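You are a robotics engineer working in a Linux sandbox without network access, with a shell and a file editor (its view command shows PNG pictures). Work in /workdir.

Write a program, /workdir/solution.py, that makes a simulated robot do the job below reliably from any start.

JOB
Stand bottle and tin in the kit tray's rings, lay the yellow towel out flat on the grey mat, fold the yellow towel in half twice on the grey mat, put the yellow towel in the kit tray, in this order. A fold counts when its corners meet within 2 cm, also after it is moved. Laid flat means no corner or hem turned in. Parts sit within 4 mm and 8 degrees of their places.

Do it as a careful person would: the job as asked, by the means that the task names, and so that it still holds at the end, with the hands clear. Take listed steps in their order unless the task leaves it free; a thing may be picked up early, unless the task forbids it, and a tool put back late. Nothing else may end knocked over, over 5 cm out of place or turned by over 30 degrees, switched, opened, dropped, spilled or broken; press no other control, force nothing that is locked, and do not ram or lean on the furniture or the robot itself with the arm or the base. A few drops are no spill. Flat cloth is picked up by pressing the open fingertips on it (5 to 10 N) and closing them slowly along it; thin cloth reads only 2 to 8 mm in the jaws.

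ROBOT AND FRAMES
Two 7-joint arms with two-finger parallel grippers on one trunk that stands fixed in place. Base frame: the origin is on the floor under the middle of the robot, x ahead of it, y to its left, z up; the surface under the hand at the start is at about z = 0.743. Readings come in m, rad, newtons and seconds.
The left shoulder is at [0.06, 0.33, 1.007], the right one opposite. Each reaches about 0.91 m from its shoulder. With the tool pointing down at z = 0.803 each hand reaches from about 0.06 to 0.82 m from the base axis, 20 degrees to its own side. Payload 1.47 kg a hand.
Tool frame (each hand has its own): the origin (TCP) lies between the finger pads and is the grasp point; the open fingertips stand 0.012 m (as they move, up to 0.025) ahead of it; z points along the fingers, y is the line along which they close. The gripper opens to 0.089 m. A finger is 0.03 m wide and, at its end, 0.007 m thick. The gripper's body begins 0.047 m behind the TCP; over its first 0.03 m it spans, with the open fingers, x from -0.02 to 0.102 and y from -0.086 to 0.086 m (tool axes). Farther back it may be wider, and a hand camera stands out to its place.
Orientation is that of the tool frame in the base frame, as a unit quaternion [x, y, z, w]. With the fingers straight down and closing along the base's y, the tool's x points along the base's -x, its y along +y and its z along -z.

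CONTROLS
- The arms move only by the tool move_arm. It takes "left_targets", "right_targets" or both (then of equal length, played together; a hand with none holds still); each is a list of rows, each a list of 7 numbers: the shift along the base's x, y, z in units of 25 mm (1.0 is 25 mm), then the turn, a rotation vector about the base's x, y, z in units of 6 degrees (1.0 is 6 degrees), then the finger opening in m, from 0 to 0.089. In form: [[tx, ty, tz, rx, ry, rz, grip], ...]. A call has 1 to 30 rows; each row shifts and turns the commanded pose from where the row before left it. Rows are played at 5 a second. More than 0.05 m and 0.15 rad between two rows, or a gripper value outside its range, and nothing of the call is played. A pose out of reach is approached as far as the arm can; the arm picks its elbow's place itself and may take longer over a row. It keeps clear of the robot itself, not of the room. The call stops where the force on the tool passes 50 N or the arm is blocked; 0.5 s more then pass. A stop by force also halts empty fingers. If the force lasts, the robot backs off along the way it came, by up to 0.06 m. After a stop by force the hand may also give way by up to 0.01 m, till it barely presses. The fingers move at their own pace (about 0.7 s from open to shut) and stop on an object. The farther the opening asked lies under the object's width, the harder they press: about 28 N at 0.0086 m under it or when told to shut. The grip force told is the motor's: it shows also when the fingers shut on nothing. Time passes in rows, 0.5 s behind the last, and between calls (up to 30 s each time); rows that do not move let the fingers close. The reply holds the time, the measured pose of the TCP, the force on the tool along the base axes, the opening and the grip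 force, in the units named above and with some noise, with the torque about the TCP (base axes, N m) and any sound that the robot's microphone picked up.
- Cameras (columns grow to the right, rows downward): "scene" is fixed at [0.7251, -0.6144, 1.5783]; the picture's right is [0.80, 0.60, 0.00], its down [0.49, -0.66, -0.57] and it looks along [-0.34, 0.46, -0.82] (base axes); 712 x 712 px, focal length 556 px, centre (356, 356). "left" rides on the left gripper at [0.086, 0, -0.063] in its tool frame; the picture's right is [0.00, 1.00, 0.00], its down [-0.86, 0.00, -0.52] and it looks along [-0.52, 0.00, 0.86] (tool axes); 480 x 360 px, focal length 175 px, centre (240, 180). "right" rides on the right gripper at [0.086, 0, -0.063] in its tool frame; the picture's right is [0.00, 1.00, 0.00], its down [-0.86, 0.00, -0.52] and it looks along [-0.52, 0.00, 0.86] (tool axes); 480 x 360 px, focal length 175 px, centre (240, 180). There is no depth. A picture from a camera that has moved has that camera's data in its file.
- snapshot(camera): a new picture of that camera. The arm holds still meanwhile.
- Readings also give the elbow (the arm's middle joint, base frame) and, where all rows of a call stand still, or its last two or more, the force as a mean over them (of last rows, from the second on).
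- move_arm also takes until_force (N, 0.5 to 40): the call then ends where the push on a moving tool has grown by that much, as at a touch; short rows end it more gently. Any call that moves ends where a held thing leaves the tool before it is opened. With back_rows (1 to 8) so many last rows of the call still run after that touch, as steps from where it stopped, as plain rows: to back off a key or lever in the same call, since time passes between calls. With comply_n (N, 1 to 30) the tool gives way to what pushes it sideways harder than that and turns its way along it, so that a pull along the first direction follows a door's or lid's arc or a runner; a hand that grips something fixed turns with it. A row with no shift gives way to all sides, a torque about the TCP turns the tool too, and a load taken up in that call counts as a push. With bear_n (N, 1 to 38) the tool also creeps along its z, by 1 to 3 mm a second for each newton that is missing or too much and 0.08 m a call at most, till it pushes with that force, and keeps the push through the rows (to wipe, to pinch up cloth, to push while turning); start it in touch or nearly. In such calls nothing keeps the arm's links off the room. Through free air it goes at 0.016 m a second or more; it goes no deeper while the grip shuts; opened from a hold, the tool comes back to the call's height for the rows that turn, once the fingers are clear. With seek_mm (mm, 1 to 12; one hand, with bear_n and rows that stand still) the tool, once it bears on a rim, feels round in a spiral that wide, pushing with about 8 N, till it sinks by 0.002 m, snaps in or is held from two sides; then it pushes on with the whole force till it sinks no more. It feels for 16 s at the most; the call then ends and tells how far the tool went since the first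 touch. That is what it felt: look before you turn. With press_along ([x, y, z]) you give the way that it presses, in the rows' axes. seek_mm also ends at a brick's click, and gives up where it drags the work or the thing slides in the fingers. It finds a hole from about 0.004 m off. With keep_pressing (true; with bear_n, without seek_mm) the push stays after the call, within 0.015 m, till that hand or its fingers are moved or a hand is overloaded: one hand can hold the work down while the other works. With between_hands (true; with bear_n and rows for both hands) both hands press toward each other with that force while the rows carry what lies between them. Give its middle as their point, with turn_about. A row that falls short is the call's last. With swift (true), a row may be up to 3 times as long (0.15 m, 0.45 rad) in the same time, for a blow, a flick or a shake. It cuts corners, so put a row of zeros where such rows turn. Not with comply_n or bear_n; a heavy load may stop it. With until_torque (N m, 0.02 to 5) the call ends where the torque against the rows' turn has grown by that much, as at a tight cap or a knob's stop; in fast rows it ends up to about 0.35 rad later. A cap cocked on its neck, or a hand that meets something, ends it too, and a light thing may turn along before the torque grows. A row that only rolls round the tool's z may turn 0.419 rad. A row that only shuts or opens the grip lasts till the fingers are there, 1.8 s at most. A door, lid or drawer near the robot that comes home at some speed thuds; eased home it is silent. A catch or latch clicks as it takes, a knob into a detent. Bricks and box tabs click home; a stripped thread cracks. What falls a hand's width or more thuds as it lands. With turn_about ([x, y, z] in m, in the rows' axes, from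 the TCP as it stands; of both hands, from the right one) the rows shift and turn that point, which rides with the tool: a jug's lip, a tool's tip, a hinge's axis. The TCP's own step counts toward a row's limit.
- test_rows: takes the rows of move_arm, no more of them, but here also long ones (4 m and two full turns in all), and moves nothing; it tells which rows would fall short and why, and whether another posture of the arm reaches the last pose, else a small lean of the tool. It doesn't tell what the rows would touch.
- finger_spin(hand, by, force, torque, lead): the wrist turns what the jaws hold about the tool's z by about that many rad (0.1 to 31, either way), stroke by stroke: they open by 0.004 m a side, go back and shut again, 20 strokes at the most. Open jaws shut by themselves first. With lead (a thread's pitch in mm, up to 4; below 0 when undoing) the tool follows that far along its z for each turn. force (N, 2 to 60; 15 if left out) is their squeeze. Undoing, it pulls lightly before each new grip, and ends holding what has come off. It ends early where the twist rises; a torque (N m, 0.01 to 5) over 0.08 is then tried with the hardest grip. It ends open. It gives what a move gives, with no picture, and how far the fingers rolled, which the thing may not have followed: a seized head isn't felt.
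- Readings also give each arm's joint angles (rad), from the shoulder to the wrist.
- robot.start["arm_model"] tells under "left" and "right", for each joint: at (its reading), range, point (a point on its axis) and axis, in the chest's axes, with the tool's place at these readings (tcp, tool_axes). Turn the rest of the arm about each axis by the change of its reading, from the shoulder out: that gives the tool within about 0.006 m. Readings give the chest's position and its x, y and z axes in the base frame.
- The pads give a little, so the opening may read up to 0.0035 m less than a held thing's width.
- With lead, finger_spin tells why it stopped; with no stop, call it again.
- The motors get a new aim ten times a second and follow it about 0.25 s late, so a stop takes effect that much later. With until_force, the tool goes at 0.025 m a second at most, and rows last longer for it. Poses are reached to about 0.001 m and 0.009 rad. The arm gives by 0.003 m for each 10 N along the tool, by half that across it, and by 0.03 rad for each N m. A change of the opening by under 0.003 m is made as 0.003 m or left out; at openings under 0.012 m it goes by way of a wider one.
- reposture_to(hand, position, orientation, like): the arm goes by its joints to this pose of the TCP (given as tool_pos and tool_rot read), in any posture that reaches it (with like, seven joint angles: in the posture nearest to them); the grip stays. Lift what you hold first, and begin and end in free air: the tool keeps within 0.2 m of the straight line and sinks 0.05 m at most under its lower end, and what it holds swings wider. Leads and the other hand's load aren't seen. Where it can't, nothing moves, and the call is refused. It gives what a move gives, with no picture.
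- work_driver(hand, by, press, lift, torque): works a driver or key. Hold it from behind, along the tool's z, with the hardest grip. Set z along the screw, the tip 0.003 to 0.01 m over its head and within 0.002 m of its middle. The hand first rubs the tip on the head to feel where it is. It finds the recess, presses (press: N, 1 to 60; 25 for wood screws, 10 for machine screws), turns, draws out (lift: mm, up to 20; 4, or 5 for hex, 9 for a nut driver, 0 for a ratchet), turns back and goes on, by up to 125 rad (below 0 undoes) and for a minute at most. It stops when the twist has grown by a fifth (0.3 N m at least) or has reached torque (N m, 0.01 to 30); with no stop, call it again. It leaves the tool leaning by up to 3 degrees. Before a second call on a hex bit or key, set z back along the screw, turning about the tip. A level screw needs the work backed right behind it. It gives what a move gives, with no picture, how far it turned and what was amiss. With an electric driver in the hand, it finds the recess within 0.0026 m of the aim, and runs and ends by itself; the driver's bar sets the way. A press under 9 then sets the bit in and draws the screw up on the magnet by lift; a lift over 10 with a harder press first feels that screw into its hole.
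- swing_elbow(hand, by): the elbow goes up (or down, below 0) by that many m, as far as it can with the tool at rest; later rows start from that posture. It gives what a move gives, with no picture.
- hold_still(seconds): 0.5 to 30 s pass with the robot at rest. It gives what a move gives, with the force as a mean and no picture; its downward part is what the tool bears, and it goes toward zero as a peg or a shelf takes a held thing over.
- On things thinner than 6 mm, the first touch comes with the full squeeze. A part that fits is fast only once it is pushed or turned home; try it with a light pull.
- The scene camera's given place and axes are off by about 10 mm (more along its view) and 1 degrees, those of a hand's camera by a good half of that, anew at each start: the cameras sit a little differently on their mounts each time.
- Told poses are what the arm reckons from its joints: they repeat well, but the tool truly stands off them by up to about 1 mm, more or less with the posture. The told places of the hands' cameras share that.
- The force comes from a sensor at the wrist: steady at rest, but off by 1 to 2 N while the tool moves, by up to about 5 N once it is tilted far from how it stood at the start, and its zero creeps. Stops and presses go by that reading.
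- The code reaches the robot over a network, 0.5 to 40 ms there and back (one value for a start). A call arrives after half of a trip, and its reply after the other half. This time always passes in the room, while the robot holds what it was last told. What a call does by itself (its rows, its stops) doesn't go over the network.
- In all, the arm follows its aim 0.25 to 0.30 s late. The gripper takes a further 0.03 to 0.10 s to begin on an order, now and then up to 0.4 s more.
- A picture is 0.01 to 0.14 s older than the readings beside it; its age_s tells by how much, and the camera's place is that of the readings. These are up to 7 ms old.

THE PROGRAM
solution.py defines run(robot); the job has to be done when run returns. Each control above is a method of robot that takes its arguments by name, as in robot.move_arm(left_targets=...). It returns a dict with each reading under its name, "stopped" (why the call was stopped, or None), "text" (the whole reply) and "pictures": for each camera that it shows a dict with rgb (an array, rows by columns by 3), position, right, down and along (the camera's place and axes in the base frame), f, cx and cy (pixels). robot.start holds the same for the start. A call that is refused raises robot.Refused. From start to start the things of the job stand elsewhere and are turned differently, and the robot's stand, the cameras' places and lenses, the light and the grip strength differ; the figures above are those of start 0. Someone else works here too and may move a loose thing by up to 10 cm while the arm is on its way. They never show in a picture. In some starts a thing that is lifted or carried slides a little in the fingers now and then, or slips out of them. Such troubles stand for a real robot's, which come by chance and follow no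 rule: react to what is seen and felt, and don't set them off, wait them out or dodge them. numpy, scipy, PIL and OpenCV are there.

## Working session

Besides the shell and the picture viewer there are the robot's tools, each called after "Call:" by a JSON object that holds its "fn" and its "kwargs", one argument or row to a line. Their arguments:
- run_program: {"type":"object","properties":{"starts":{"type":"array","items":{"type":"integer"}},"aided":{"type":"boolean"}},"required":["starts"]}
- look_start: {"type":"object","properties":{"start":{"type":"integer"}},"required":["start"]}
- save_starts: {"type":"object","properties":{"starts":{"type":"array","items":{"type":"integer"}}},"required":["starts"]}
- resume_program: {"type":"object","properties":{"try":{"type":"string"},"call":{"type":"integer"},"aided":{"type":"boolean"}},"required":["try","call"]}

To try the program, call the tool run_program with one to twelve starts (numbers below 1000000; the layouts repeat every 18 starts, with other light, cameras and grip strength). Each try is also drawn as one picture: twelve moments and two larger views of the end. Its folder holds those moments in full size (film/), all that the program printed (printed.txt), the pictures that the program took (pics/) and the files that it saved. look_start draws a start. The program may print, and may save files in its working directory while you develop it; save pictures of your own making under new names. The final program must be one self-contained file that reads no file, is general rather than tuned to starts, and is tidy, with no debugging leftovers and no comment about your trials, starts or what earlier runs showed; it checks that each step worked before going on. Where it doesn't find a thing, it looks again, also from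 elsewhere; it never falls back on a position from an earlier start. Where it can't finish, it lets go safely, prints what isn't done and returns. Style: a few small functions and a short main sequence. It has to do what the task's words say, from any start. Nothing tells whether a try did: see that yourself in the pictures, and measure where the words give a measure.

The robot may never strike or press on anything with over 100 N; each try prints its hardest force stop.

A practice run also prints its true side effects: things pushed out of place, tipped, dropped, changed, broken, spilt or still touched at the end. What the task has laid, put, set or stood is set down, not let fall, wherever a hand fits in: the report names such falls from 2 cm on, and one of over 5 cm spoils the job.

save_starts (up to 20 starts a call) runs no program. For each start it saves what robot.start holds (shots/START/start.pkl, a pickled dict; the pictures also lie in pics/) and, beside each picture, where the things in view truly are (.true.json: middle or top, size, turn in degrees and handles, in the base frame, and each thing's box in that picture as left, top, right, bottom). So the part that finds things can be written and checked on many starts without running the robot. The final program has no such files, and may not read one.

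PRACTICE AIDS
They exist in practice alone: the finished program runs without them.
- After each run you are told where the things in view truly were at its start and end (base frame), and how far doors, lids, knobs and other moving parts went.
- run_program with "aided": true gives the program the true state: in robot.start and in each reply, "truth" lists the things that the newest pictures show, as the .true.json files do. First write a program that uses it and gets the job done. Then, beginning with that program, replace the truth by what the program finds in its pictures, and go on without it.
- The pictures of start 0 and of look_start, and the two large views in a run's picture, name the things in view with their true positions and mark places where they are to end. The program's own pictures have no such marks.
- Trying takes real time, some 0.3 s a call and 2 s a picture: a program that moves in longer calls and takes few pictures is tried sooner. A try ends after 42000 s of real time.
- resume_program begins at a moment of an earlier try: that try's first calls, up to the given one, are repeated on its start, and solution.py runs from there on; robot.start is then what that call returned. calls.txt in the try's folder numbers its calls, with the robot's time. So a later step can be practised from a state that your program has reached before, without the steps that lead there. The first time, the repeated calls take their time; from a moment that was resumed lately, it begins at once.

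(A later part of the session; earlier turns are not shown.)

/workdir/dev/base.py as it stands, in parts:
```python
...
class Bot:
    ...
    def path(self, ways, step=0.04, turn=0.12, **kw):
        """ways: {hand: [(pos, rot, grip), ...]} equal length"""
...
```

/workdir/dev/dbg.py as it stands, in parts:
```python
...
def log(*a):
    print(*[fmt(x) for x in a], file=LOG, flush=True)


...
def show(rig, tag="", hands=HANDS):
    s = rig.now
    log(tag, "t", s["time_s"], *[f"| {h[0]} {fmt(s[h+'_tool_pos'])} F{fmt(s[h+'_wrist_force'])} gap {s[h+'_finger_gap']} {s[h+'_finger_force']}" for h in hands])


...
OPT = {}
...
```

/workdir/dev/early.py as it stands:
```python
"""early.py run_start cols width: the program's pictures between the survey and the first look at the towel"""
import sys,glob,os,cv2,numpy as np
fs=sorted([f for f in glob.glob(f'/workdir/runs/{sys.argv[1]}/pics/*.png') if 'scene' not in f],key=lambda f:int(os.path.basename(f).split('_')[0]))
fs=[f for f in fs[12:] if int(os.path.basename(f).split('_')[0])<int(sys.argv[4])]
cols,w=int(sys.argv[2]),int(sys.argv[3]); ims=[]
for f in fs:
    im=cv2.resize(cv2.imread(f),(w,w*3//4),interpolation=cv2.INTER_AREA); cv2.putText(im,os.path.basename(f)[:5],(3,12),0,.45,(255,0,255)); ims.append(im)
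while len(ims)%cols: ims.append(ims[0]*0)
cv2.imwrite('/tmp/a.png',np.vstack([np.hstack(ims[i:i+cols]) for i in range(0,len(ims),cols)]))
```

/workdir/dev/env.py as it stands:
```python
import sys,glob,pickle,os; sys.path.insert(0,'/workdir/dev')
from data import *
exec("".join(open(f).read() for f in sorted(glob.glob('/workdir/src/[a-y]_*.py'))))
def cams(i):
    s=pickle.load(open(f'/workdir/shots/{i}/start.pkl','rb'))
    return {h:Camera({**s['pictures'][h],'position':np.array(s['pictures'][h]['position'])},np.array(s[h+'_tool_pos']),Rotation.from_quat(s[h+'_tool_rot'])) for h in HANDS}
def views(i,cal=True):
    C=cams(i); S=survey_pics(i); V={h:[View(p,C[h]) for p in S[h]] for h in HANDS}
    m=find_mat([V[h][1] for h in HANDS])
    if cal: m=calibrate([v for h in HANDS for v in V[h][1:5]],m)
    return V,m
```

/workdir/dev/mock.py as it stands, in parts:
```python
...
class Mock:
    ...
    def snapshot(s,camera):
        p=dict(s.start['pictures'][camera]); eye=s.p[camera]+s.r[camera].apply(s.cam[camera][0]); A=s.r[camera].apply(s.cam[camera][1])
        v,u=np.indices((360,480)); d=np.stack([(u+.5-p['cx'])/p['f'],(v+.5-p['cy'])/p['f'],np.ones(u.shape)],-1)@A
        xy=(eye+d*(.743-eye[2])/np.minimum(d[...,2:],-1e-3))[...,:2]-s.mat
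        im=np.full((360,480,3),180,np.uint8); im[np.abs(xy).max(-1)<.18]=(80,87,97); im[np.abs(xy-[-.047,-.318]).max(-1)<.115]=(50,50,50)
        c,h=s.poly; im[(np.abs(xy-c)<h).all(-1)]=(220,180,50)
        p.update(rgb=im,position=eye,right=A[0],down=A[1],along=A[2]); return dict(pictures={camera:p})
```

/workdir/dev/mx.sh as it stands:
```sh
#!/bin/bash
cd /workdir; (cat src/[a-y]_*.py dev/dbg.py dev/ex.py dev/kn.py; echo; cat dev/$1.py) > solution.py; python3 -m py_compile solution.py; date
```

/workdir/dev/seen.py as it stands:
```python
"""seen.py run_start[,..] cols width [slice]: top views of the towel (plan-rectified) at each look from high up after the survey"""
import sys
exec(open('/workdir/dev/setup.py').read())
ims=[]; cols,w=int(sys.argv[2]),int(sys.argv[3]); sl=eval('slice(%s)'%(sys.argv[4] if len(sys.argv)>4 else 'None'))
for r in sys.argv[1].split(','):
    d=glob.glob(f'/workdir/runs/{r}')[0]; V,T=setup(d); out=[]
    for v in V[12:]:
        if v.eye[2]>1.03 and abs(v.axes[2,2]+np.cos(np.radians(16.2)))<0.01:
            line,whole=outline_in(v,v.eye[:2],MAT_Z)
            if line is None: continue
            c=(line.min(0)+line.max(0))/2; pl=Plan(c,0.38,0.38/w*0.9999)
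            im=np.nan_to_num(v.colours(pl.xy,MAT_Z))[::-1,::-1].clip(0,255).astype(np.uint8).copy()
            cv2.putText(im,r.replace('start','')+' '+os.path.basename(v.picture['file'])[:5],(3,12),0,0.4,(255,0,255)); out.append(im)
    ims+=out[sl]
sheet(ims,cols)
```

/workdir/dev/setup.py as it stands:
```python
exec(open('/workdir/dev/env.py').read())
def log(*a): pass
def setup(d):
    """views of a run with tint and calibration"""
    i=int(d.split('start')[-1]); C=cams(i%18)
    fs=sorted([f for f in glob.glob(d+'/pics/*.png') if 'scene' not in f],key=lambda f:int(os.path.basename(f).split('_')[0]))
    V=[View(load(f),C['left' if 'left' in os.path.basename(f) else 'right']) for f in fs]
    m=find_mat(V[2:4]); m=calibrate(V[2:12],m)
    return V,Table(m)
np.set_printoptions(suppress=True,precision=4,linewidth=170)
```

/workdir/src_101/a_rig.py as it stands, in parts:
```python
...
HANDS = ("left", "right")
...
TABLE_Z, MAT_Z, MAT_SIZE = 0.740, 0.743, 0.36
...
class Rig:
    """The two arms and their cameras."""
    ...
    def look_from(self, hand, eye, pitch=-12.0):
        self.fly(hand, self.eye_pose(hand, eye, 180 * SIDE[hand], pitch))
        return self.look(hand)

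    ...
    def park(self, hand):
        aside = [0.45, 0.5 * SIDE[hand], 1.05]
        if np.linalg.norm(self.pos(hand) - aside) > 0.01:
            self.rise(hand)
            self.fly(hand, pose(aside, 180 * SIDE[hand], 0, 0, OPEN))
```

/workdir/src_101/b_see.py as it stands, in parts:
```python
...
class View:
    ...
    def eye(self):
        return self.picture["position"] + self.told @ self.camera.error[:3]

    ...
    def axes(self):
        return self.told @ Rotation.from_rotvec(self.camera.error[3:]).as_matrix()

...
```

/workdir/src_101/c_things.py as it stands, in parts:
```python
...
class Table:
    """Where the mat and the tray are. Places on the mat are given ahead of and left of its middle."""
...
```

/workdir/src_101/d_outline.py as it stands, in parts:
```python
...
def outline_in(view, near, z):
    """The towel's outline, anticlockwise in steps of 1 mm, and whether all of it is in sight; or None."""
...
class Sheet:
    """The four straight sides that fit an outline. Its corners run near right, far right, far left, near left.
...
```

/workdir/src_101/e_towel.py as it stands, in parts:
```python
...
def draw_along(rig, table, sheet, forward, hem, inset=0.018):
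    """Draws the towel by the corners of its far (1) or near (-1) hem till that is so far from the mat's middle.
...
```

```bash
cd /workdir; sed -n 150,350p runs/101_start95/calls.txt | awk '{printf "%s:%s%s ", $1,$2,substr($4,1,1)} END{print ""}'; python3 dev/early.py 101_start96 6 260 200; cp /tmp/a.png /tmp/b.png; python3 dev/seen.py 101_start100,101_start101 8 230
```

```text
150:230.3m 151:237.7m 152:240.4m 153:243.2m 154:243.9m 155:244.7m 156:245.4m 157:246.2m 158:246.9m 159:247.7m 160:248.4m 161:254.1m 162:256.5m 163:257.4m 164:259.4r 165:260.7m 166:262.8r 167:264.0m 168:264.1s 169:266.4r 170:267.2m 171:270.3r 172:271.0m 173:272.2m 174:273.9m 175:275.2m 176:278.7m 177:280.0m 178:281.1m 179:284.4r 180:285.7m 181:287.9r 182:289.2m 183:289.2s 184:292.1r 185:292.8m 186:296.2r 187:297.0m 188:298.5m 189:300.6m 190:301.9m 191:309.4m 192:310.4m 193:311.4m 194:311.4s 195:312.7m 196:314.8m 197:316.1m 198:318.9m 199:321.4m 200:323.6m 201:324.5m 202:325.3m 203:331.3m 204:334.5m 205:335.5m 206:339.5r 207:340.8m 208:343.3r 209:344.6m 210:344.6s 211:345.8r 212:346.6m 213:346.6s 214:348.6r 215:349.9m 216:353.1r 217:354.4m 218:355.6m 219:356.9m 220:358.3m 221:360.0m 222:361.2m 223:362.3m 224:365.6r 225:366.8m 226:368.6r 227:369.9m 228:369.9s 229:372.3r 230:373.6m 231:376.6r 232:377.9m 233:379.3m 234:381.3m 235:382.7m 236:385.3m 237:386.6m 238:387.7m 239:391.6r 240:392.9m 241:395.0r 242:396.3m 243:396.3s 244:397.5r 245:398.2m 246:398.2s 247:400.2r 248:401.5m 249:404.8r 250:406.0m 251:407.2m 252:408.9m 253:410.3m 254:412.6m 255:414.5m 256:415.8m 257:419.0r 258:420.3m 259:422.1r 260:423.6m 261:423.6s 262:425.8r 263:427.1m 264:430.1r 265:431.4m 266:432.7m 267:434.3m 268:435.7m 269:438.4m 270:439.7m 271:440.8m 272:444.7r 273:446.0m 274:448.2r 275:449.5m 276:449.5s 277:451.5r 278:452.2m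 279:452.2s 280:454.2r 281:455.5m 282:458.7r 283:460.0m 284:461.1m 285:462.9m 286:464.2m 287:466.0m 288:467.3m 289:468.4m 290:471.6r 291:472.9m 292:474.7r 293:476.0m 294:476.0s 295:478.7r 296:479.5m 297:481.4r 298:482.1m 299:484.3m 300:486.3m 301:487.7m 302:494.6m 303:496.1m 304:497.2m 305:497.2s 306:498.6m 307:500.7m 308:502.0m 309:509.2m 310:511.7m 311:513.5m 312:514.2m 313:515.0m 314:520.5m 315:522.9m 316:523.8m 317:525.6r 318:526.4m 319:528.1r 320:529.4m 321:529.4s 322:532.4r 323:533.6m 324:536.7r 325:538.0m 326:539.1m 327:541.0m 328:542.4m 329:545.7m 330:546.8m 331:548.0m 332:551.2r 333:552.5m 334:555.5r 335:556.8m 336:556.8s 337:559.7r 338:561.0m 339:564.2r 340:565.5m 341:567.0m 342:569.1m 343:571.0m 344:577.9m 345:579.7m 346:581.0m 347:584.1m 348:586.5m 349:587.4m 350:590.6r 
```

View /workdir/runs/101_start95/film.png

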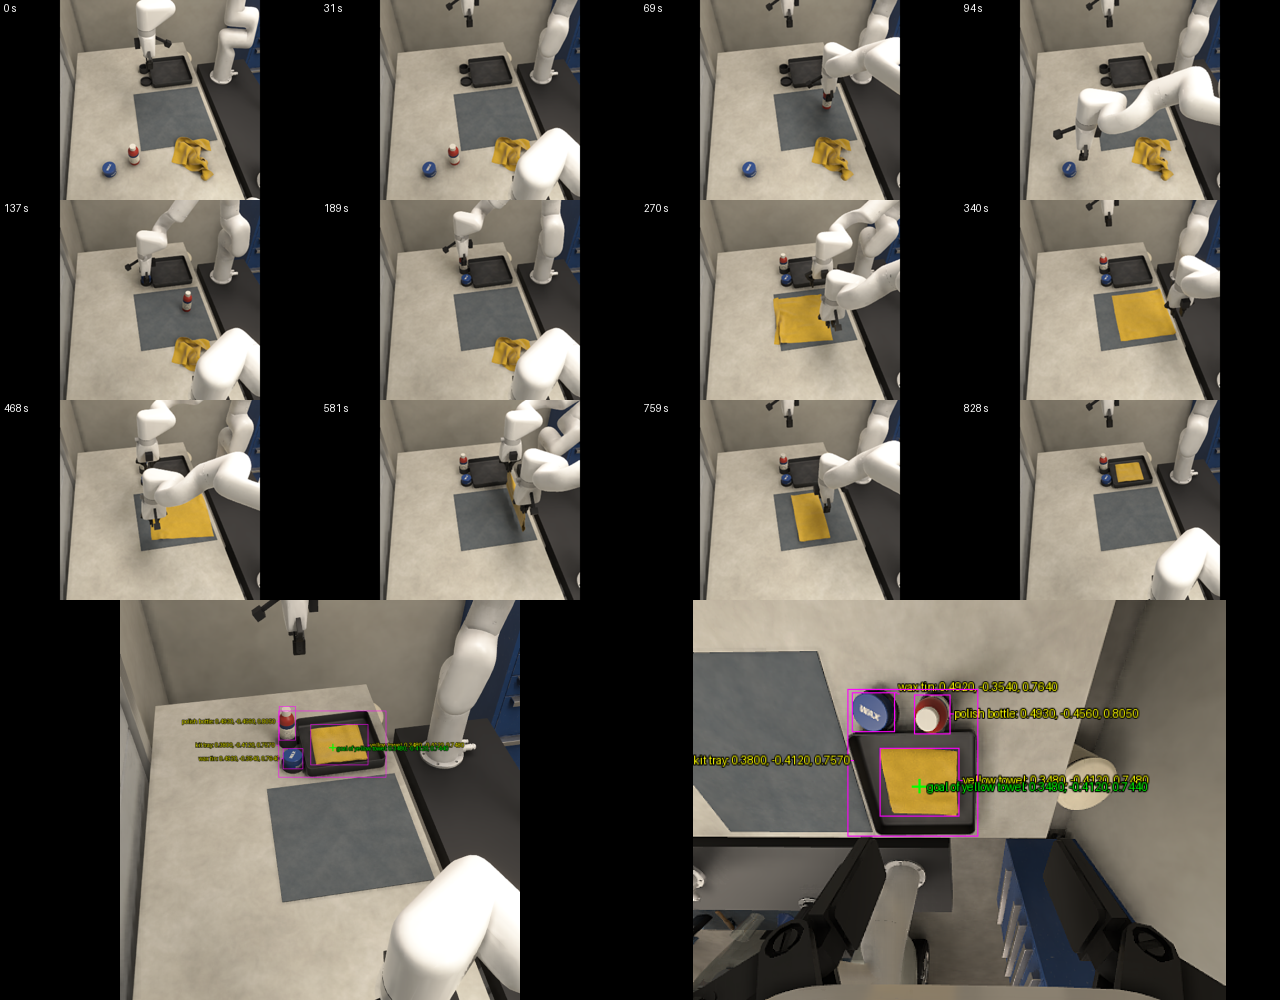

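View /tmp/b.png

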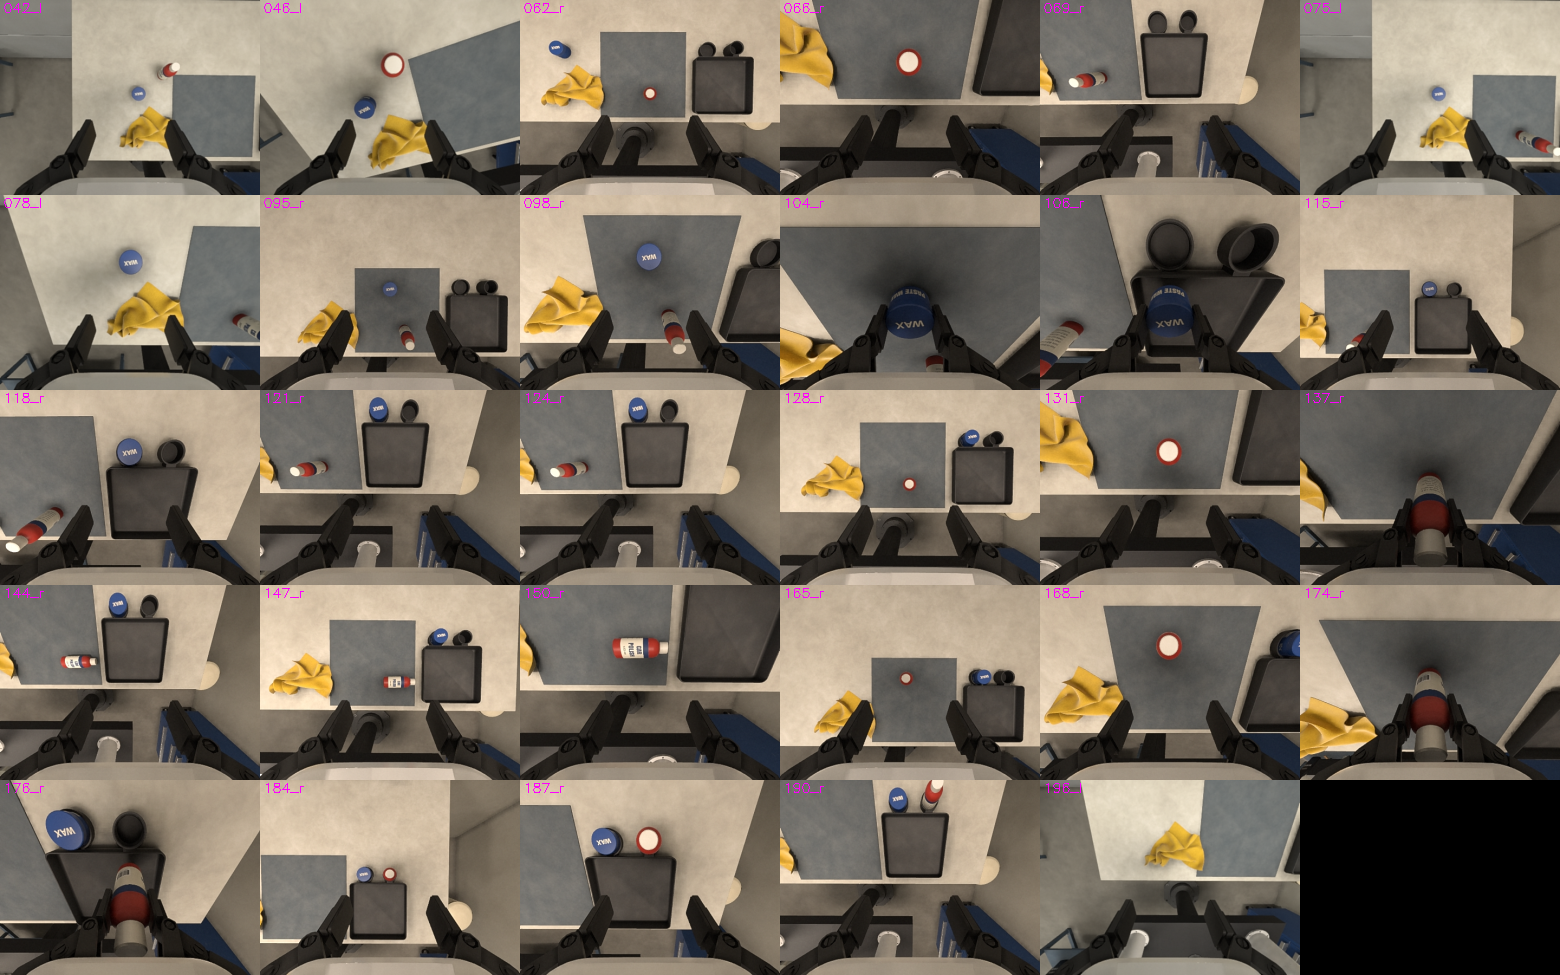

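View /tmp/a.png

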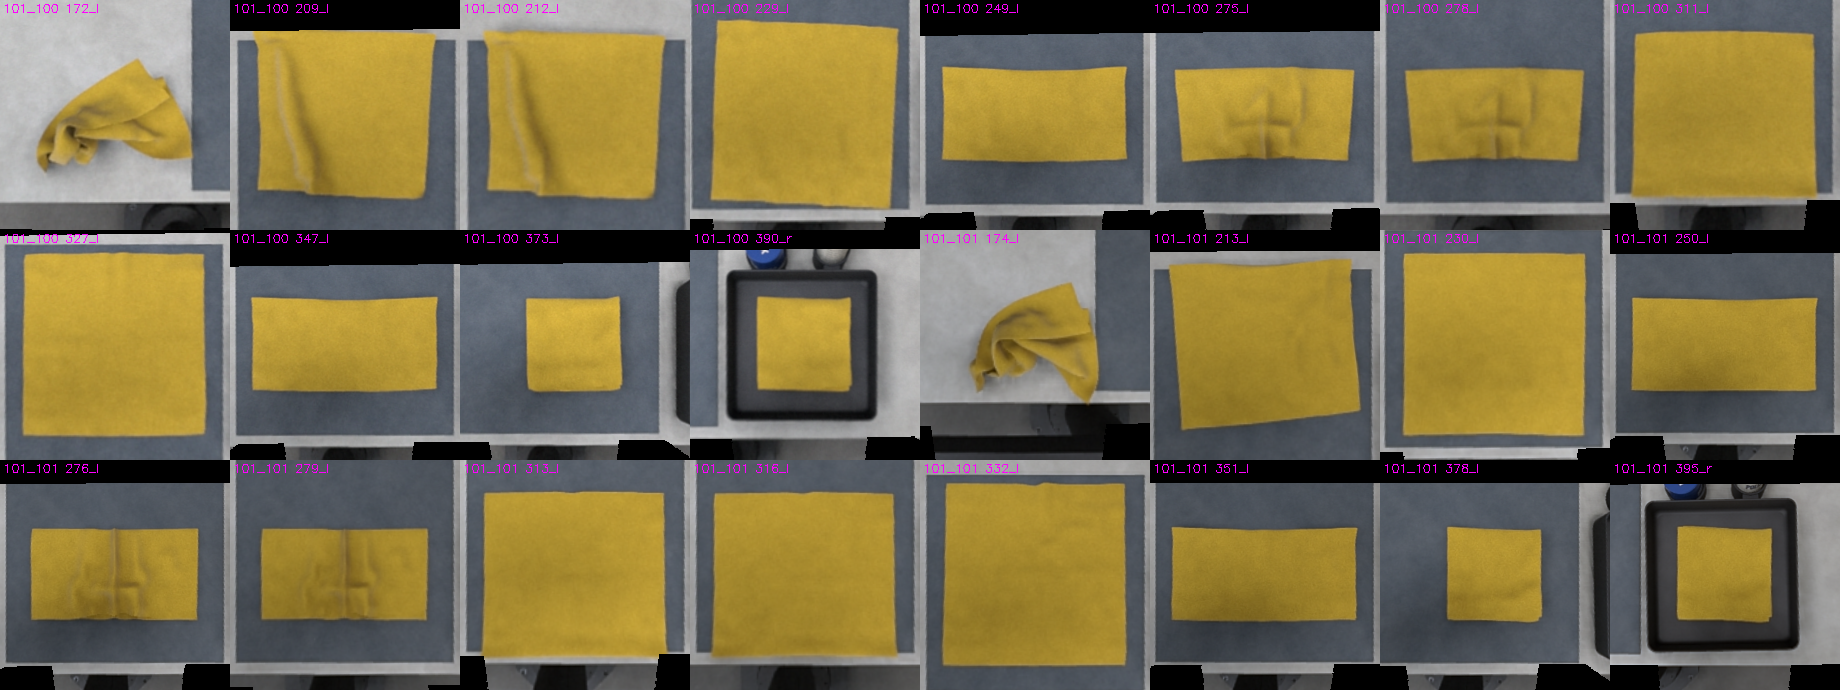

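```bash
cd /workdir; cat dev/ex.py; echo ------; cat dev/r8.py; echo -----; cat dev/rl.sh; cat dev/setup.py; ls src; cat dev/final.py
```

```text
def resume(robot, name):
    s = dict(robot.start)
    s.setdefault("truth", [])
    s["pictures"] = {h: robot.snapshot(camera=h)["pictures"][h] for h in HANDS}
    robot.start = s
    rig = Rig(robot)
    cams, mat = KNOWN[name]
    for h in HANDS:
        rig.grip[h] = min(OPEN, rig.gap(h)) if rig.gap(h) > 0.012 else 0.0
        rig.camera[h].error, rig.camera[h].tint = np.array(cams[h][0]), np.float32(cams[h][1])
    OPT.update(limit=s["time_s"] + 400, out=0.007)
    return rig, Table(np.array(mat))


def pat(rig, hand, xy, yaw, slide=(0, 0), push=3):
    rig.go(hand, tips(hand, xy, 0.775, yaw, 0.013), step=0.03)
    rig.go(hand, tips(hand, xy, 0.742, yaw), until_force=push, step=0.005)
    if np.any(slide):
        bearing_down(rig, {hand: [pose(), shifted(rig, hand, slide)]}, push, step=0.005)
    rig.go(hand, shifted(rig, hand, z=0.03), step=0.02)
------
def rub(rig, strokes, way, grip=0.013):
    angles = {h: tips(h, max(ends, key=lambda xy: distance(h, xy)), 0.83,
                      nearest_turn(bearing(way) + 90, 180 + 90 * SIDE[h], 180))[3:6] for h, ends in strokes.items()}

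    def at(z):
        return {h: tips_at(start, z, angles[h], grip) for h, (start, _) in strokes.items()}

    rig.fly_both(at(0.83))
    rig.move({h: [p] for h, p in at(0.765).items()}, step=0.03)
    rig.move({h: [p] for h, p in at(0.745).items()}, until_force=5)
    bearing_down(rig, {h: [pose()] * 4 for h in strokes}, 6)
    rig.now = rig.robot.hold_still(seconds=1); show(rig, "still")
    rig.move({h: [shifted(rig, h, z=-0.0015), pose(), pose()] for h in strokes}); show(rig, "pressed")
    for k in range(4):
        rig.move({h: [shifted(rig, h, (end - start) / 4)] for h, (start, end) in strokes.items()}, step=0.01); show(rig, "plain")
        log("      ", rig.now["right_joint angles"], rig.now["right_elbow"])
    rig.move({h: [shifted(rig, h, z=0.09)] for h in strokes}, step=0.03)


def run(robot):
    rig = Rig(robot); OPT.update(limit=900)
    table = Table(np.array([.395, -.095, 0]))
    plain = rig.move
    def move(ways, *a, **k):
        r = plain(ways, *a, **k)
        if "bear_n" in k or "until_force" in k:
            show(rig); log("      ", rig.now["right_joint angles"], rig.now["right_elbow"])
        return r
    rig.move = move
    for h in HANDS: rig.park(h)
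    for a, b, y in ((-.06, -.163, .125),):
        log("rub", a, b)
        way = np.array([np.sign(b - a), 0])
        rub(rig, {"right": (table.at(a, -y), table.at(b, -y)), "left": (table.at(a, .07), table.at(b, .07))}, way)
        rig.park("left")
    for yaw in (90, 0, -90, 180):
        rig.fly("right", tips("right", table.at(-.06, -.125), .80, yaw, .013))
        rig.go("right", tips("right", table.at(-.06, -.125), .75, yaw))
        rig.go("right", tips("right", table.at(-.163, -.125), .75, yaw), step=.01); show(rig, str(yaw), ["right"]); log("      ", rig.now["right_joint angles"], rig.now["right_elbow"])
        rig.go("right", tips("right", table.at(-.06, -.125), .75, yaw), step=.02); show(rig, str(yaw), ["right"]); log("      ", rig.now["right_joint angles"], rig.now["right_elbow"])
-----
#!/bin/bash
for d in /workdir/runs/*; do b=$(basename $d); if [[ ${b:0:3} > $1 ]]; then echo "== $b"; sed -E 's/\[\[.*\]\]//; s/^@ [a-z]+ [0-9.]+//; s/ t [0-9.]+ \| r//' $d/log.txt | paste -sd' ' | sed -E 's/ (nip|lift|up|again|down|pat) /\n  \1 /g'; fi; done
exec(open('/workdir/dev/env.py').read())
def log(*a): pass
def setup(d):
    """views of a run with tint and calibration"""
    i=int(d.split('start')[-1]); C=cams(i%18)
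    fs=sorted([f for f in glob.glob(d+'/pics/*.png') if 'scene' not in f],key=lambda f:int(os.path.basename(f).split('_')[0]))
    V=[View(load(f),C['left' if 'left' in os.path.basename(f) else 'right']) for f in fs]
    m=find_mat(V[2:4]); m=calibrate(V[2:12],m)
    return V,Table(m)
np.set_printoptions(suppress=True,precision=4,linewidth=170)
a_rig.py
b_see.py
c_things.py
d_outline.py
e_towel.py
"""builds the final solution.py: src without the debug lines"""
import glob,re,sys
out=[]
for f in sorted(glob.glob('/workdir/src/[a-y]_*.py')):
    text=open(f).read().rstrip('\n')+'\n\n\n'
    out+=[l for l in text.split('\n')[:-1] if not (re.match(r'\s*(log|mark|note)\(',l) or l.endswith('#D'))]
s='\n'.join(out).rstrip('\n').replace('Refused as e:','Refused:')+'\n'
open(sys.argv[1] if len(sys.argv)>1 else '/workdir/solution.py','w').write(s)
print([w for w in ('OPT','log(','mark(','truth','true_place') if w in s], len(s.split('\n')))
```

```bash
cd /workdir; cat dev/env.py | head -40; cat > /tmp/q.py <<'E'
exec(open('/workdir/dev/setup.py').read())
V,T=setup('/workdir/runs/101_start95'); print(T.middle,T.turn)
for v in V[12:]:
    if v.eye[2]>1.03 and abs(v.axes[2,2]+np.cos(np.radians(16.2)))<0.01:
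        line,whole=outline_in(v,v.eye[:2],MAT_Z)
        if line is None: continue
        s=Sheet(line); print(os.path.basename(v.picture['file'])[:5],whole,s.corners.round(3).tolist(),s.size.round(3),round(s.flaw,3),s.blunt)
E
python3 /tmp/q.py; grep -n "log(\|mark(\|note(\|#D" src/e_towel.py src/a_rig.py src/d_outline.py | cut -c1-200
```

```text
import sys,glob,pickle,os; sys.path.insert(0,'/workdir/dev')
from data import *
exec("".join(open(f).read() for f in sorted(glob.glob('/workdir/src/[a-y]_*.py'))))
def cams(i):
    s=pickle.load(open(f'/workdir/shots/{i}/start.pkl','rb'))
    return {h:Camera({**s['pictures'][h],'position':np.array(s['pictures'][h]['position'])},np.array(s[h+'_tool_pos']),Rotation.from_quat(s[h+'_tool_rot'])) for h in HANDS}
def views(i,cal=True):
    C=cams(i); S=survey_pics(i); V={h:[View(p,C[h]) for p in S[h]] for h in HANDS}
    m=find_mat([V[h][1] for h in HANDS])
    if cal: m=calibrate([v for h in HANDS for v in V[h][1:5]],m)
    return V,m
[ 0.3955 -0.0936] 0.15515752318826784
161_l True [[0.27, 0.075], [0.41, 0.057], [0.442, 0.16], [0.318, 0.268]] [0.146 0.153] 0.033 [0.026 0.031 0.019 0.026]
197_l True [[0.309, -0.227], [0.576, -0.234], [0.598, 0.051], [0.328, 0.07]] [0.268 0.292] 0.011 [0.02  0.024 0.022 0.02 ]
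214_l True [[0.237, -0.24], [0.508, -0.239], [0.504, 0.061], [0.237, 0.052]] [0.269 0.296] 0.005 [0.02  0.021 0.018 0.019]
244_l False [[0.209, -0.244], [0.481, -0.243], [0.481, 0.056], [0.209, 0.056]] [0.272 0.299] 0.006 [0.022 0.019 0.021 0.021]
247_l True [[0.21, -0.242], [0.481, -0.242], [0.481, 0.056], [0.213, 0.056]] [0.27  0.298] 0.006 [0.02  0.018 0.022 0.018]
263_l True [[0.226, -0.236], [0.493, -0.246], [0.517, 0.053], [0.234, 0.065]] [0.275 0.3  ] 0.007 [0.021 0.019 0.02  0.022]
279_l False [[0.204, -0.242], [0.475, -0.25], [0.483, 0.051], [0.212, 0.054]] [0.272 0.299] 0.013 [0.027 0.02  0.02  0.02 ]
283_l True [[0.205, -0.242], [0.475, -0.249], [0.484, 0.051], [0.215, 0.055]] [0.27  0.299] 0.015 [0.02  0.019 0.021 0.022]
299_l True [[0.23, -0.221], [0.5, -0.247], [0.536, 0.05], [0.232, 0.081]] [0.289 0.3  ] 0.009 [0.021 0.019 0.019 0.02 ]
315_l False [[0.2, -0.241], [0.474, -0.262], [0.502, 0.037], [0.2, 0.054]] [0.288 0.297] 0.014 [0.034 0.02  0.021 0.022]
318_l True [[0.203, -0.24], [0.474, -0.261], [0.502, 0.038], [0.199, 0.055]] [0.288 0.297] 0.012 [0.025 0.02  0.019 0.021]
334_l True [[0.202, -0.233], [0.487, -0.26], [0.523, 0.039], [0.222, 0.067]] [0.295 0.301] 0.007 [0.021 0.02  0.019 0.021]
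363_l True [[0.314, -0.233], [0.582, -0.239], [0.581, 0.059], [0.325, 0.067]] [0.262 0.3  ] 0.006 [0.022 0.021 0.018 0.02 ]
379_l True [[0.238, -0.242], [0.537, -0.239], [0.535, 0.063], [0.238, 0.053]] [0.298 0.298] 0.007 [0.021 0.02  0.02  0.02 ]
398_l True [[0.334, -0.246], [0.487, -0.241], [0.487, 0.058], [0.334, 0.059]] [0.153 0.302] 0.007 [0.022 0.018 0.017 0.02 ]
423_l True [[0.339, -0.23], [0.488, -0.231], [0.481, 0.052], [0.335, 0.048]] [0.148 0.28 ] 0.004 [0.021 0.022 0.021 0.024]
426_l True [[0.339, -0.231], [0.488, -0.231], [0.481, 0.051], [0.334, 0.047]] [0.148 0.28 ] 0.004 [0.023 0.021 0.022 0.024]
458_l False [[0.21, -0.243], [0.481, -0.243], [0.481, 0.054], [0.21, 0.055]] [0.271 0.297] 0.006 [0.02  0.02  0.02  0.022]
461_l True [[0.212, -0.243], [0.482, -0.242], [0.481, 0.055], [0.212, 0.055]] [0.27  0.298] 0.006 [0.018 0.02  0.02  0.018]
477_l True [[0.237, -0.232], [0.535, -0.243], [0.557, 0.051], [0.256, 0.069]] [0.3   0.299] 0.006 [0.02  0.018 0.019 0.021]
495_l True [[0.335, -0.247], [0.489, -0.244], [0.489, 0.059], [0.335, 0.059]] [0.154 0.304] 0.006 [0.021 0.019 0.018 0.024]
524_l True [[0.333, -0.21], [0.485, -0.21], [0.485, -0.055], [0.331, -0.055]] [0.153 0.155] 0.007 [0.026 0.018 0.019 0.025]
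540_r True [[0.27, -0.492], [0.424, -0.492], [0.43, -0.336], [0.275, -0.335]] [0.154 0.156] 0.006 [0.024 0.018 0.019 0.021]
src/e_towel.py:58:        log("pinch", [(h, rig.gap(h)) for h in spots])
src/e_towel.py:110:        log("taut", self.width, tension() - slack)
src/e_towel.py:120:        log("gaps", self.rig.gap("left"), self.rig.gap("right"))
src/e_towel.py:122:        log("gaps", self.rig.gap("left"), self.rig.gap("right"))
src/e_towel.py:161:    log("again", best.xy - corner, best.doubt)
src/e_towel.py:244:    log("rubbed", [[rig.force(h)[2], np.linalg.norm(rig.pos(h)[:2] - strokes[h][1])] for h in strokes])
src/e_towel.py:284:        mark(rig, "seen")
src/e_towel.py:286:        log("flat?", sheet.sides, sheet.flaw, (sheet.blunt * 1000).astype(int), table.local(sheet.middle), bearing(sheet.far - sheet.near), int(sheet.ragged[1] * 1e3), int(sheet.rag
src/e_towel.py:289:        if flat and OPT.get("again"): square, flat, pushes, rolled, crumpled = False, False, 9, False, OPT["again"].pop(0)  #D
src/e_towel.py:295:            log("STROKE")
src/e_towel.py:299:            log("BRUSH")
src/e_towel.py:303:            log("CENTRE")
src/e_towel.py:307:            log("PUSH", worse)
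src/e_towel.py:313:                log("PULL")
src/e_towel.py:317:                log("SHAKE", [choice[h][0] for h in HANDS], forward)
src/e_towel.py:365:        log("short", short)
src/e_towel.py:376:    log("pinch", rig.gap("left"), rig.gap("right"))
src/e_towel.py:377:    rig.look("left"); rig.look("right")  #D
src/e_towel.py:395:        log("nip", rig.gap("right"), rig.pos("right"))
src/e_towel.py:396:        rig.look("right")  #D
src/e_towel.py:422:            log("=====", step.__name__)
src/e_towel.py:427:            mark(rig, "RESULT")
src/e_towel.py:428:            log("neat?", sheet.sides, sheet.flaw, held)
src/e_towel.py:429:            if OPT.get("fail") == step.__name__: held = not OPT.pop("fail")  #D
src/e_towel.py:440:    dev_start(robot)  #D
src/e_towel.py:445:        dev_prepare(rig, table)  #D
src/e_towel.py:450:        log("TROUBLE", trouble)
src/a_rig.py:117:            note(self)
src/a_rig.py:142:            log("refused", hand, goal.round(2), e)
```

```bash
cd /workdir; cat > dev/r9.py <<'E'
class S:
    def __init__(self, c): self.corners = np.array(c)


def run(robot):
    rig = Rig(robot); OPT.update(limit=900)
    table = Table(np.array([.3955, -.0936, 0.15]))
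    plain = rig.move
    def move(ways, *a, **k):
        r = plain(ways, *a, **k)
        show(rig, str(list(k))); log("      ", rig.now["right_joint angles"], rig.now["right_elbow"], str(rig.now["stopped"])[:200])
        return r
    rig.move = move
    for c in ([[0.237, -0.24], [0.508, -0.239], [0.504, 0.061], [0.237, 0.052]], [[0.226, -0.236], [0.493, -0.246], [0.517, 0.053], [0.234, 0.065]],
              [[0.23, -0.221], [0.5, -0.247], [0.536, 0.05], [0.232, 0.081]]):
        rig.park("right")
        rig.look_from("left", [table.middle[0] - 0.02, table.middle[1], 1.144], -15)
        log("PUSH")
        draw_along(rig, table, S(c), -1, 0.203, 0.04)
        rig.robot.snapshot(camera="scene")
    for h in HANDS: rig.park(h)
E
dev/mx.sh r9
```

```text
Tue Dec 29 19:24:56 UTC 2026
```

Call:
{"fn": "run_program", "kwargs": {
  "starts": [95]
}}

```text
start 95: the program ran to its end; ended at 86 s after 53 calls; force stops 0; side effects: none; picture: runs/102_start95/film.png
truly, at the start (base frame, m): polish bottle middle [0.609, 0.13, 0.801], turned -66.0 degrees; wax tin middle [0.717, 0.163, 0.76], turned -120.0 degrees; yellow towel middle [0.346, 0.161, 0.757], its own corners [[0.287, 0.253, 0.748], [0.345, 0.186, 0.741], [0.261, 0.137, 0.741], [0.45, 0.163, 0.742]], 26% lying open; grey mat top [0.395, -0.095, 0.743], turned -90.0 degrees; kit tray top [0.348, -0.413, 0.744], turned -90.0 degrees; kit tray middle [0.381, -0.413, 0.757], turned -90.0 degrees
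truly, at the end (base frame, m): polish bottle middle [0.609, 0.13, 0.801], turned -66.0 degrees; wax tin middle [0.717, 0.163, 0.76], turned -120.0 degrees; yellow towel middle [0.346, 0.161, 0.757], its own corners [[0.287, 0.253, 0.748], [0.345, 0.186, 0.741], [0.261, 0.137, 0.741], [0.45, 0.163, 0.742]], 26% lying open; grey mat top [0.395, -0.095, 0.743], turned -90.0 degrees; kit tray top [0.348, -0.413, 0.744], turned -90.0 degrees; kit tray middle [0.381, -0.413, 0.757], turned -90.0 degrees
```

```bash
cd /workdir; cp sol_101.py solution.py; cut -c1-220 runs/102_start95/log.txt | grep -v "^\[step\]xx" | paste - - | awk 'NR<=40' | cut -c1-330
```

```text
[] t 4.2 | l [.4504 .6675 1.055] F[. .2 .] gap 0.0888 0.3 | r [.4503 -.5001 1.051] F[.3 .2 .1] gap 0.0888 0.2	       [-.377 -.178 -.031 1.99 -.005 1.333 -.408] [.059 -.331 1.305] None
[] t 7.4 | l [.3092 -.0932 1.061] F[-.4 .4 -.2] gap 0.0888 0.1 | r [.4503 -.4995 1.05] F[.4 .3 -.1] gap 0.0888 0.1	       [-.377 -.178 -.03 1.991 -.005 1.333 -.407] [.059 -.331 1.305] None
PUSH	[] t 10.8 | l [.2767 .0277 .8551] F[-.1 . .1] gap 0.0129 0.0 | r [.4503 -.4994 1.05] F[.1 .4 -.2] gap 0.0888 0.2
       [-.377 -.178 -.03 1.991 -.005 1.333 -.407] [.059 -.331 1.305] None	[] t 15.0 | l [.2767 .0277 .8551] F[-.2 . .1] gap 0.0129 0.0 | r [.2779 -.2158 .8545] F[. .2 -.1] gap 0.0123 0.0
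       [-.166 -.817 .728 2.9 .616 .993 1.581] [-.1189 -.2649 1.236] None	['step'] t 16.5 | l [.2769 .0279 .7891] F[-.1 -.2 .3] gap 0.0129 0.0 | r [.2766 -.2156 .7899] F[.1 .1 .2] gap 0.0123 0.0
       [-.126 -.504 .796 3.0 .642 .613 1.621] [-.0441 -.2791 1.281] None	['until_force'] t 18.1 | l [.2775 .0281 .7699] F[.1 -.1 .2] gap 0.0129 0.1 | r [.2768 -.2157 .7691] F[.1 -.1 .] gap 0.0123 0.0
       [-.07 -.351 .728 3.0 .571 .447 1.672] [-.001 -.291 1.296] None	['bear_n', 'press_along'] t 19.5 | l [.2773 .0284 .7679] F[-1.6 2.0 6.0] gap 0.0129 0.8 | r [.2771 -.2157 .7684] F[-1.2 -.3 4.2] gap 0.0129 0.8
       [-.075 -.344 .733 3.0 .564 .442 1.677] [.0011 -.2899 1.296] None	['step'] t 22.2 | l [.2348 .0297 .7676] F[4.5 .1 6.4] gap 0.0132 1.1 | r [.2358 -.2181 .7685] F[4.6 -.6 5.2] gap 0.0129 0.8
       [.855 -.492 -.503 3.2 -.525 .466 2.4] [.015 -.421 1.287] None	rubbed [[6.4 .0029] [5.2 .0031]]
['step'] t 23.5 | l [.232 .0318 .8546] F[-.1 . -.1] gap 0.0129 0.1 | r [.2325 -.2195 .8554] F[.1 -.1 -.2] gap 0.0123 0.1	       [.888 -.967 -.403 3.1 -.382 1.031 2.4] [-.0591 -.5091 1.213] None
[] t 24.6 | l [.2323 .0317 .8546] F[. . .1] gap 0.0129 0.0 | r [.2328 -.2189 .9611] F[.1 .2 -.4] gap 0.0123 0.1	       [.953 -1.073 -.291 2.8 -.258 1.393 2.4] [-.0629 -.5291 1.191] None
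[] t 29.3 | l [.2323 .0317 .8546] F[-.2 .3 .1] gap 0.0129 0.1 | r [.4503 -.4997 1.051] F[.1 -.3 .] gap 0.0888 0.1	       [-.365 -.178 -.042 1.99 -.005 1.335 -.407] [.059 -.332 1.305] None
[] t 32.8 | l [.3092 -.0937 1.06] F[-.6 .3 -.3] gap 0.0888 0.0 | r [.4501 -.4998 1.051] F[.3 .1 -.1] gap 0.0888 0.0	       [-.367 -.178 -.042 1.991 -.005 1.335 -.407] [.059 -.332 1.305] None
PUSH	[] t 36.2 | l [.274 .0402 .8545] F[. .2 .1] gap 0.0129 0.0 | r [.4501 -.4999 1.051] F[. -.1 .] gap 0.0888 0.1
       [-.367 -.178 -.042 1.991 -.005 1.335 -.407] [.059 -.332 1.305] None	[] t 40.5 | l [.274 .0403 .8545] F[-.1 .1 .3] gap 0.0129 0.0 | r [.2666 -.2119 .8547] F[.2 .1 -.1] gap 0.0129 0.1
       [-.105 -.862 .712 2.9 .621 1.014 1.614] [-.1321 -.275 1.228] None	['step'] t 41.9 | l [.2731 .0407 .7897] F[. . .1] gap 0.0129 0.0 | r [.2671 -.2116 .7889] F[.5 .4 .4] gap 0.0129 0.0
       [-.063 -.529 .78 3.0 .654 .62 1.655] [-.0531 -.2861 1.279] None	['until_force'] t 43.7 | l [.2728 .0414 .7697] F[-.2 .2 .3] gap 0.0129 0.2 | r [.266 -.2116 .7704] F[. . .4] gap 0.0129 0.1
       [-.019 -.389 .728 3.0 .586 .478 1.705] [-.014 -.294 1.293] None	['bear_n', 'press_along'] t 45.1 | l [.2731 .0413 .7678] F[-1.7 2.2 5.9] gap 0.0132 1.0 | r [.2669 -.2115 .7686] F[-.4 -2.5 6.6] gap 0.0129 0.1
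       [-.026 -.37 .733 3.0 .583 .461 1.707] [-.009 -.2929 1.294] None	['step'] t 47.7 | l [.2345 .0318 .7678] F[4.6 4.3 7.7] gap 0.0132 1.5 | r [.2361 -.2172 .7684] F[4.8 2.5 5.7] gap 0.0132 0.5
       [.826 -.482 -.445 3.2 -.466 .457 2.4] [.013 -.414 1.289] None	rubbed [[7.7 .0025] [5.7 .0037]]
['step'] t 49.1 | l [.2317 .0315 .855] F[.2 .2 .2] gap 0.0129 0.2 | r [.232 -.219 .8554] F[.4 .2 -.1] gap 0.0129 0.0	       [.862 -.949 -.367 3.1 -.342 1.025 2.4] [-.062 -.5009 1.218] None
[] t 50.2 | l [.232 .0316 .8549] F[. . .] gap 0.0129 0.1 | r [.2323 -.2186 .9604] F[.2 .1 .5] gap 0.0129 0.0	       [.916 -1.061 -.267 2.8 -.23 1.388 2.4] [-.0689 -.5221 1.194] None
[] t 55.4 | l [.232 .0316 .8549] F[-.1 .2 .2] gap 0.0129 0.0 | r [.4499 -.4999 1.05] F[. . .3] gap 0.0888 0.0	       [-.374 -.183 -.037 2.0 -.005 1.325 -.407] [.0568 -.331 1.305] None
[] t 58.9 | l [.3086 -.0932 1.06] F[-.5 .6 -.1] gap 0.0885 0.1 | r [.4499 -.4999 1.05] F[.6 .4 .2] gap 0.0888 0.0	       [-.374 -.183 -.037 2.0 -.005 1.325 -.407] [.0568 -.331 1.305] None
PUSH	[] t 62.2 | l [.2716 .0571 .8553] F[-.3 -.1 .1] gap 0.0132 0.0 | r [.4499 -.4998 1.05] F[.6 . .1] gap 0.0888 0.1
       [-.374 -.183 -.037 2.0 -.005 1.325 -.407] [.0568 -.331 1.305] None	[] t 66.0 | l [.2716 .057 .8553] F[-.2 .1 -.1] gap 0.0132 0.0 | r [.2703 -.1964 .8547] F[.5 . -.1] gap 0.0123 0.0
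       [-.119 -.819 .763 2.9 .642 .998 1.637] [-.122 -.2717 1.235] None	['step'] t 67.1 | l [.2712 .0572 .7895] F[-.2 . .1] gap 0.0132 0.0 | r [.2707 -.1973 .7895] F[-.1 . .4] gap 0.0123 0.0
       [-.147 -.524 .906 3.0 .719 .639 1.644] [-.0511 -.2719 1.277] None	['until_force'] t 68.8 | l [.273 .0568 .7694] F[-.1 .2 .2] gap 0.0132 0.0 | r [.2705 -.1966 .7695] F[.3 . .4] gap 0.0123 0.0
       [-.099 -.36 .853 3.0 .623 .471 1.719] [-.007 -.284 1.293] None	['bear_n', 'press_along'] t 70.1 | l [.2728 .0568 .768] F[-1.5 1.9 6.6] gap 0.0132 0.8 | r [.2708 -.1967 .7683] F[1.5 -1.7 3.8] gap 0.0123 0.1
       [-.101 -.353 .855 3.0 .625 .459 1.721] [-.0051 -.2838 1.294] None	['step'] t 72.8 | l [.2337 .0326 .7678] F[.6 7.5 11.3] gap 0.0132 0.1 | r [.2342 -.2177 .7683] F[3.4 .8 4.6] gap 0.0129 1.2
       [.843 -.487 -.464 3.2 -.487 .469 2.4] [.014 -.417 1.288] None	rubbed [[11.3 .0022] [4.6 .0019]]
['step'] t 74.0 | l [.2323 .0308 .8551] F[-.1 .3 .2] gap 0.0132 0.1 | r [.2323 -.2193 .8565] F[.5 .1 .2] gap 0.0123 0.1	       [.871 -.955 -.372 3.1 -.354 1.031 2.4] [-.061 -.5031 1.216] None
[] t 75.1 | l [.2327 .0311 .9598] F[.1 . -.1] gap 0.0132 0.2 | r [.2326 -.2192 .8566] F[.5 .3 -.1] gap 0.0123 0.0	       [.871 -.949 -.37 3.1 -.351 1.03 2.4] [-.0599 -.503 1.218] None
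[] t 79.8 | l [.4505 .5001 1.051] F[-.5 .7 .4] gap 0.0888 0.1 | r [.2326 -.2193 .8566] F[.3 .2 .3] gap 0.0123 0.1	       [.871 -.949 -.37 3.1 -.351 1.031 2.4] [-.061 -.5031 1.217] None
[] t 81.0 | l [.4506 .5001 1.05] F[-.2 .1 .2] gap 0.0885 0.0 | r [.2322 -.219 .9602] F[.3 .4 .1] gap 0.0123 0.1	       [.93 -1.061 -.272 2.8 -.243 1.391 2.4] [-.067 -.5239 1.194] None
[] t 86.1 | l [.4505 .5001 1.05] F[-.3 -.1 -.1] gap 0.0885 0.1 | r [.4494 -.5003 1.05] F[.5 -.2 .1] gap 0.0888 0.2	       [-.37 -.188 -.042 2.0 -.002 1.319 -.41] [.056 -.3308 1.305] None
```

```bash
cd /workdir; cat dev/f2.py | head -40; for s in 90 91 92 93 94 95 96 97 98 99 100 101; do echo -n "$s: "; ls runs/101_start$s/pics/*.png | xargs -n1 basename | sed 's/.png//; s/_left/l/; s/_right/r/' | tail -n +34 | tr '\n' ' '; echo; done
```

```text
"""f2.py run starts: the hand pictures of fold 2"""
import sys,re
exec(open('/workdir/dev/env.py').read())
ims=[]
for s in sys.argv[2].split(','):
    d=f'/workdir/runs/{sys.argv[1]}_start{s}'
    P=[p for p in pics(d,'left') if p['along'][0]>0.3 and p['position'][2]<0.92 and abs(p['right'][1])>0.9][-int(sys.argv[3]):]
    for p in P:
        im=cv2.resize(p['rgb'][120:300,130:350],None,fx=1.7,fy=1.7,interpolation=cv2.INTER_CUBIC); cv2.putText(im,s+' '+os.path.basename(p['file'])[:3],(3,14),0,0.5,(255,0,255)); ims.append(im)
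sheet(ims,int(sys.argv[4]))
90: 151r 154r 160l 173r 196l 213l 233l 239l 243l 245l 248r 259l 262l 275l 298l 301l 317l 336l 341l 346l 348l 351r 365l 370r 373r 382r 
91: 152r 155r 160l 173r 198l 215l 232l 252l 257l 261l 263l 267r 281l 286r 289r 298r 
92: 152r 156r 161l 174r 198l 215l 236l 241l 245l 249r 263l 268r 272r 280r 
93: 157r 163r 165r 173r 176r 179r 182r 186r 189r 194r 197r 205r 208r 211r 217r 219r 227r 230r 233r 239r 241r 249r 252r 255r 260l 272r 301l 317l 337l 342l 346l 349r 363l 368r 372r 380r 
94: 152r 158r 160r 168r 172r 175r 181r 183r 191r 194r 197r 203l 215r 240l 252r 271l 287l 307l 312l 316l 320r 331l 334l 346l 367l 383l 402l 407l 412l 414l 417r 431l 436r 439r 447r 
95: 152r 155r 161l 174r 197l 214l 226l 244l 247l 263l 279l 283l 299l 315l 318l 334l 346r 363l 379l 398l 403l 407l 409l 413r 423l 426l 438l 458l 461l 477l 495l 501l 505l 507l 510r 524l 529r 532r 540r 
96: 150r 165r 168r 174r 176r 184r 187r 190r 196l 208r 232l 249l 269l 275l 279l 282r 296l 302r 305r 313r 
97: 152r 155r 161l 174r 198l 215l 235l 240l 244l 247l 250r 264l 270r 273r 282r 
98: 151r 155r 160l 173l 195l 211l 231l 237l 241l 243l 246r 261l 266r 269r 278r 
99: 152r 155r 159r 164l 177r 198l 202l 214r 239l 242l 254r 271l 274l 286r 306l 322l 334r 351l 367l 386l 392l 396l 398l 401r 415l 420r 423r 432r 
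100: 149r 152r 160r 163r 166r 172l 184r 209l 212l 229l 249l 255l 259l 261l 264r 275l 278l 290l 311l 327l 347l 352l 356l 359r 373l 379r 382r 390r 
101: 155r 162r 166r 169r 174l 187r 213l 230l 250l 255l 260l 262l 265r 276l 279l 291r 313l 316l 332l 351l 356l 361l 364r 378l 383r 386r 395r 
```

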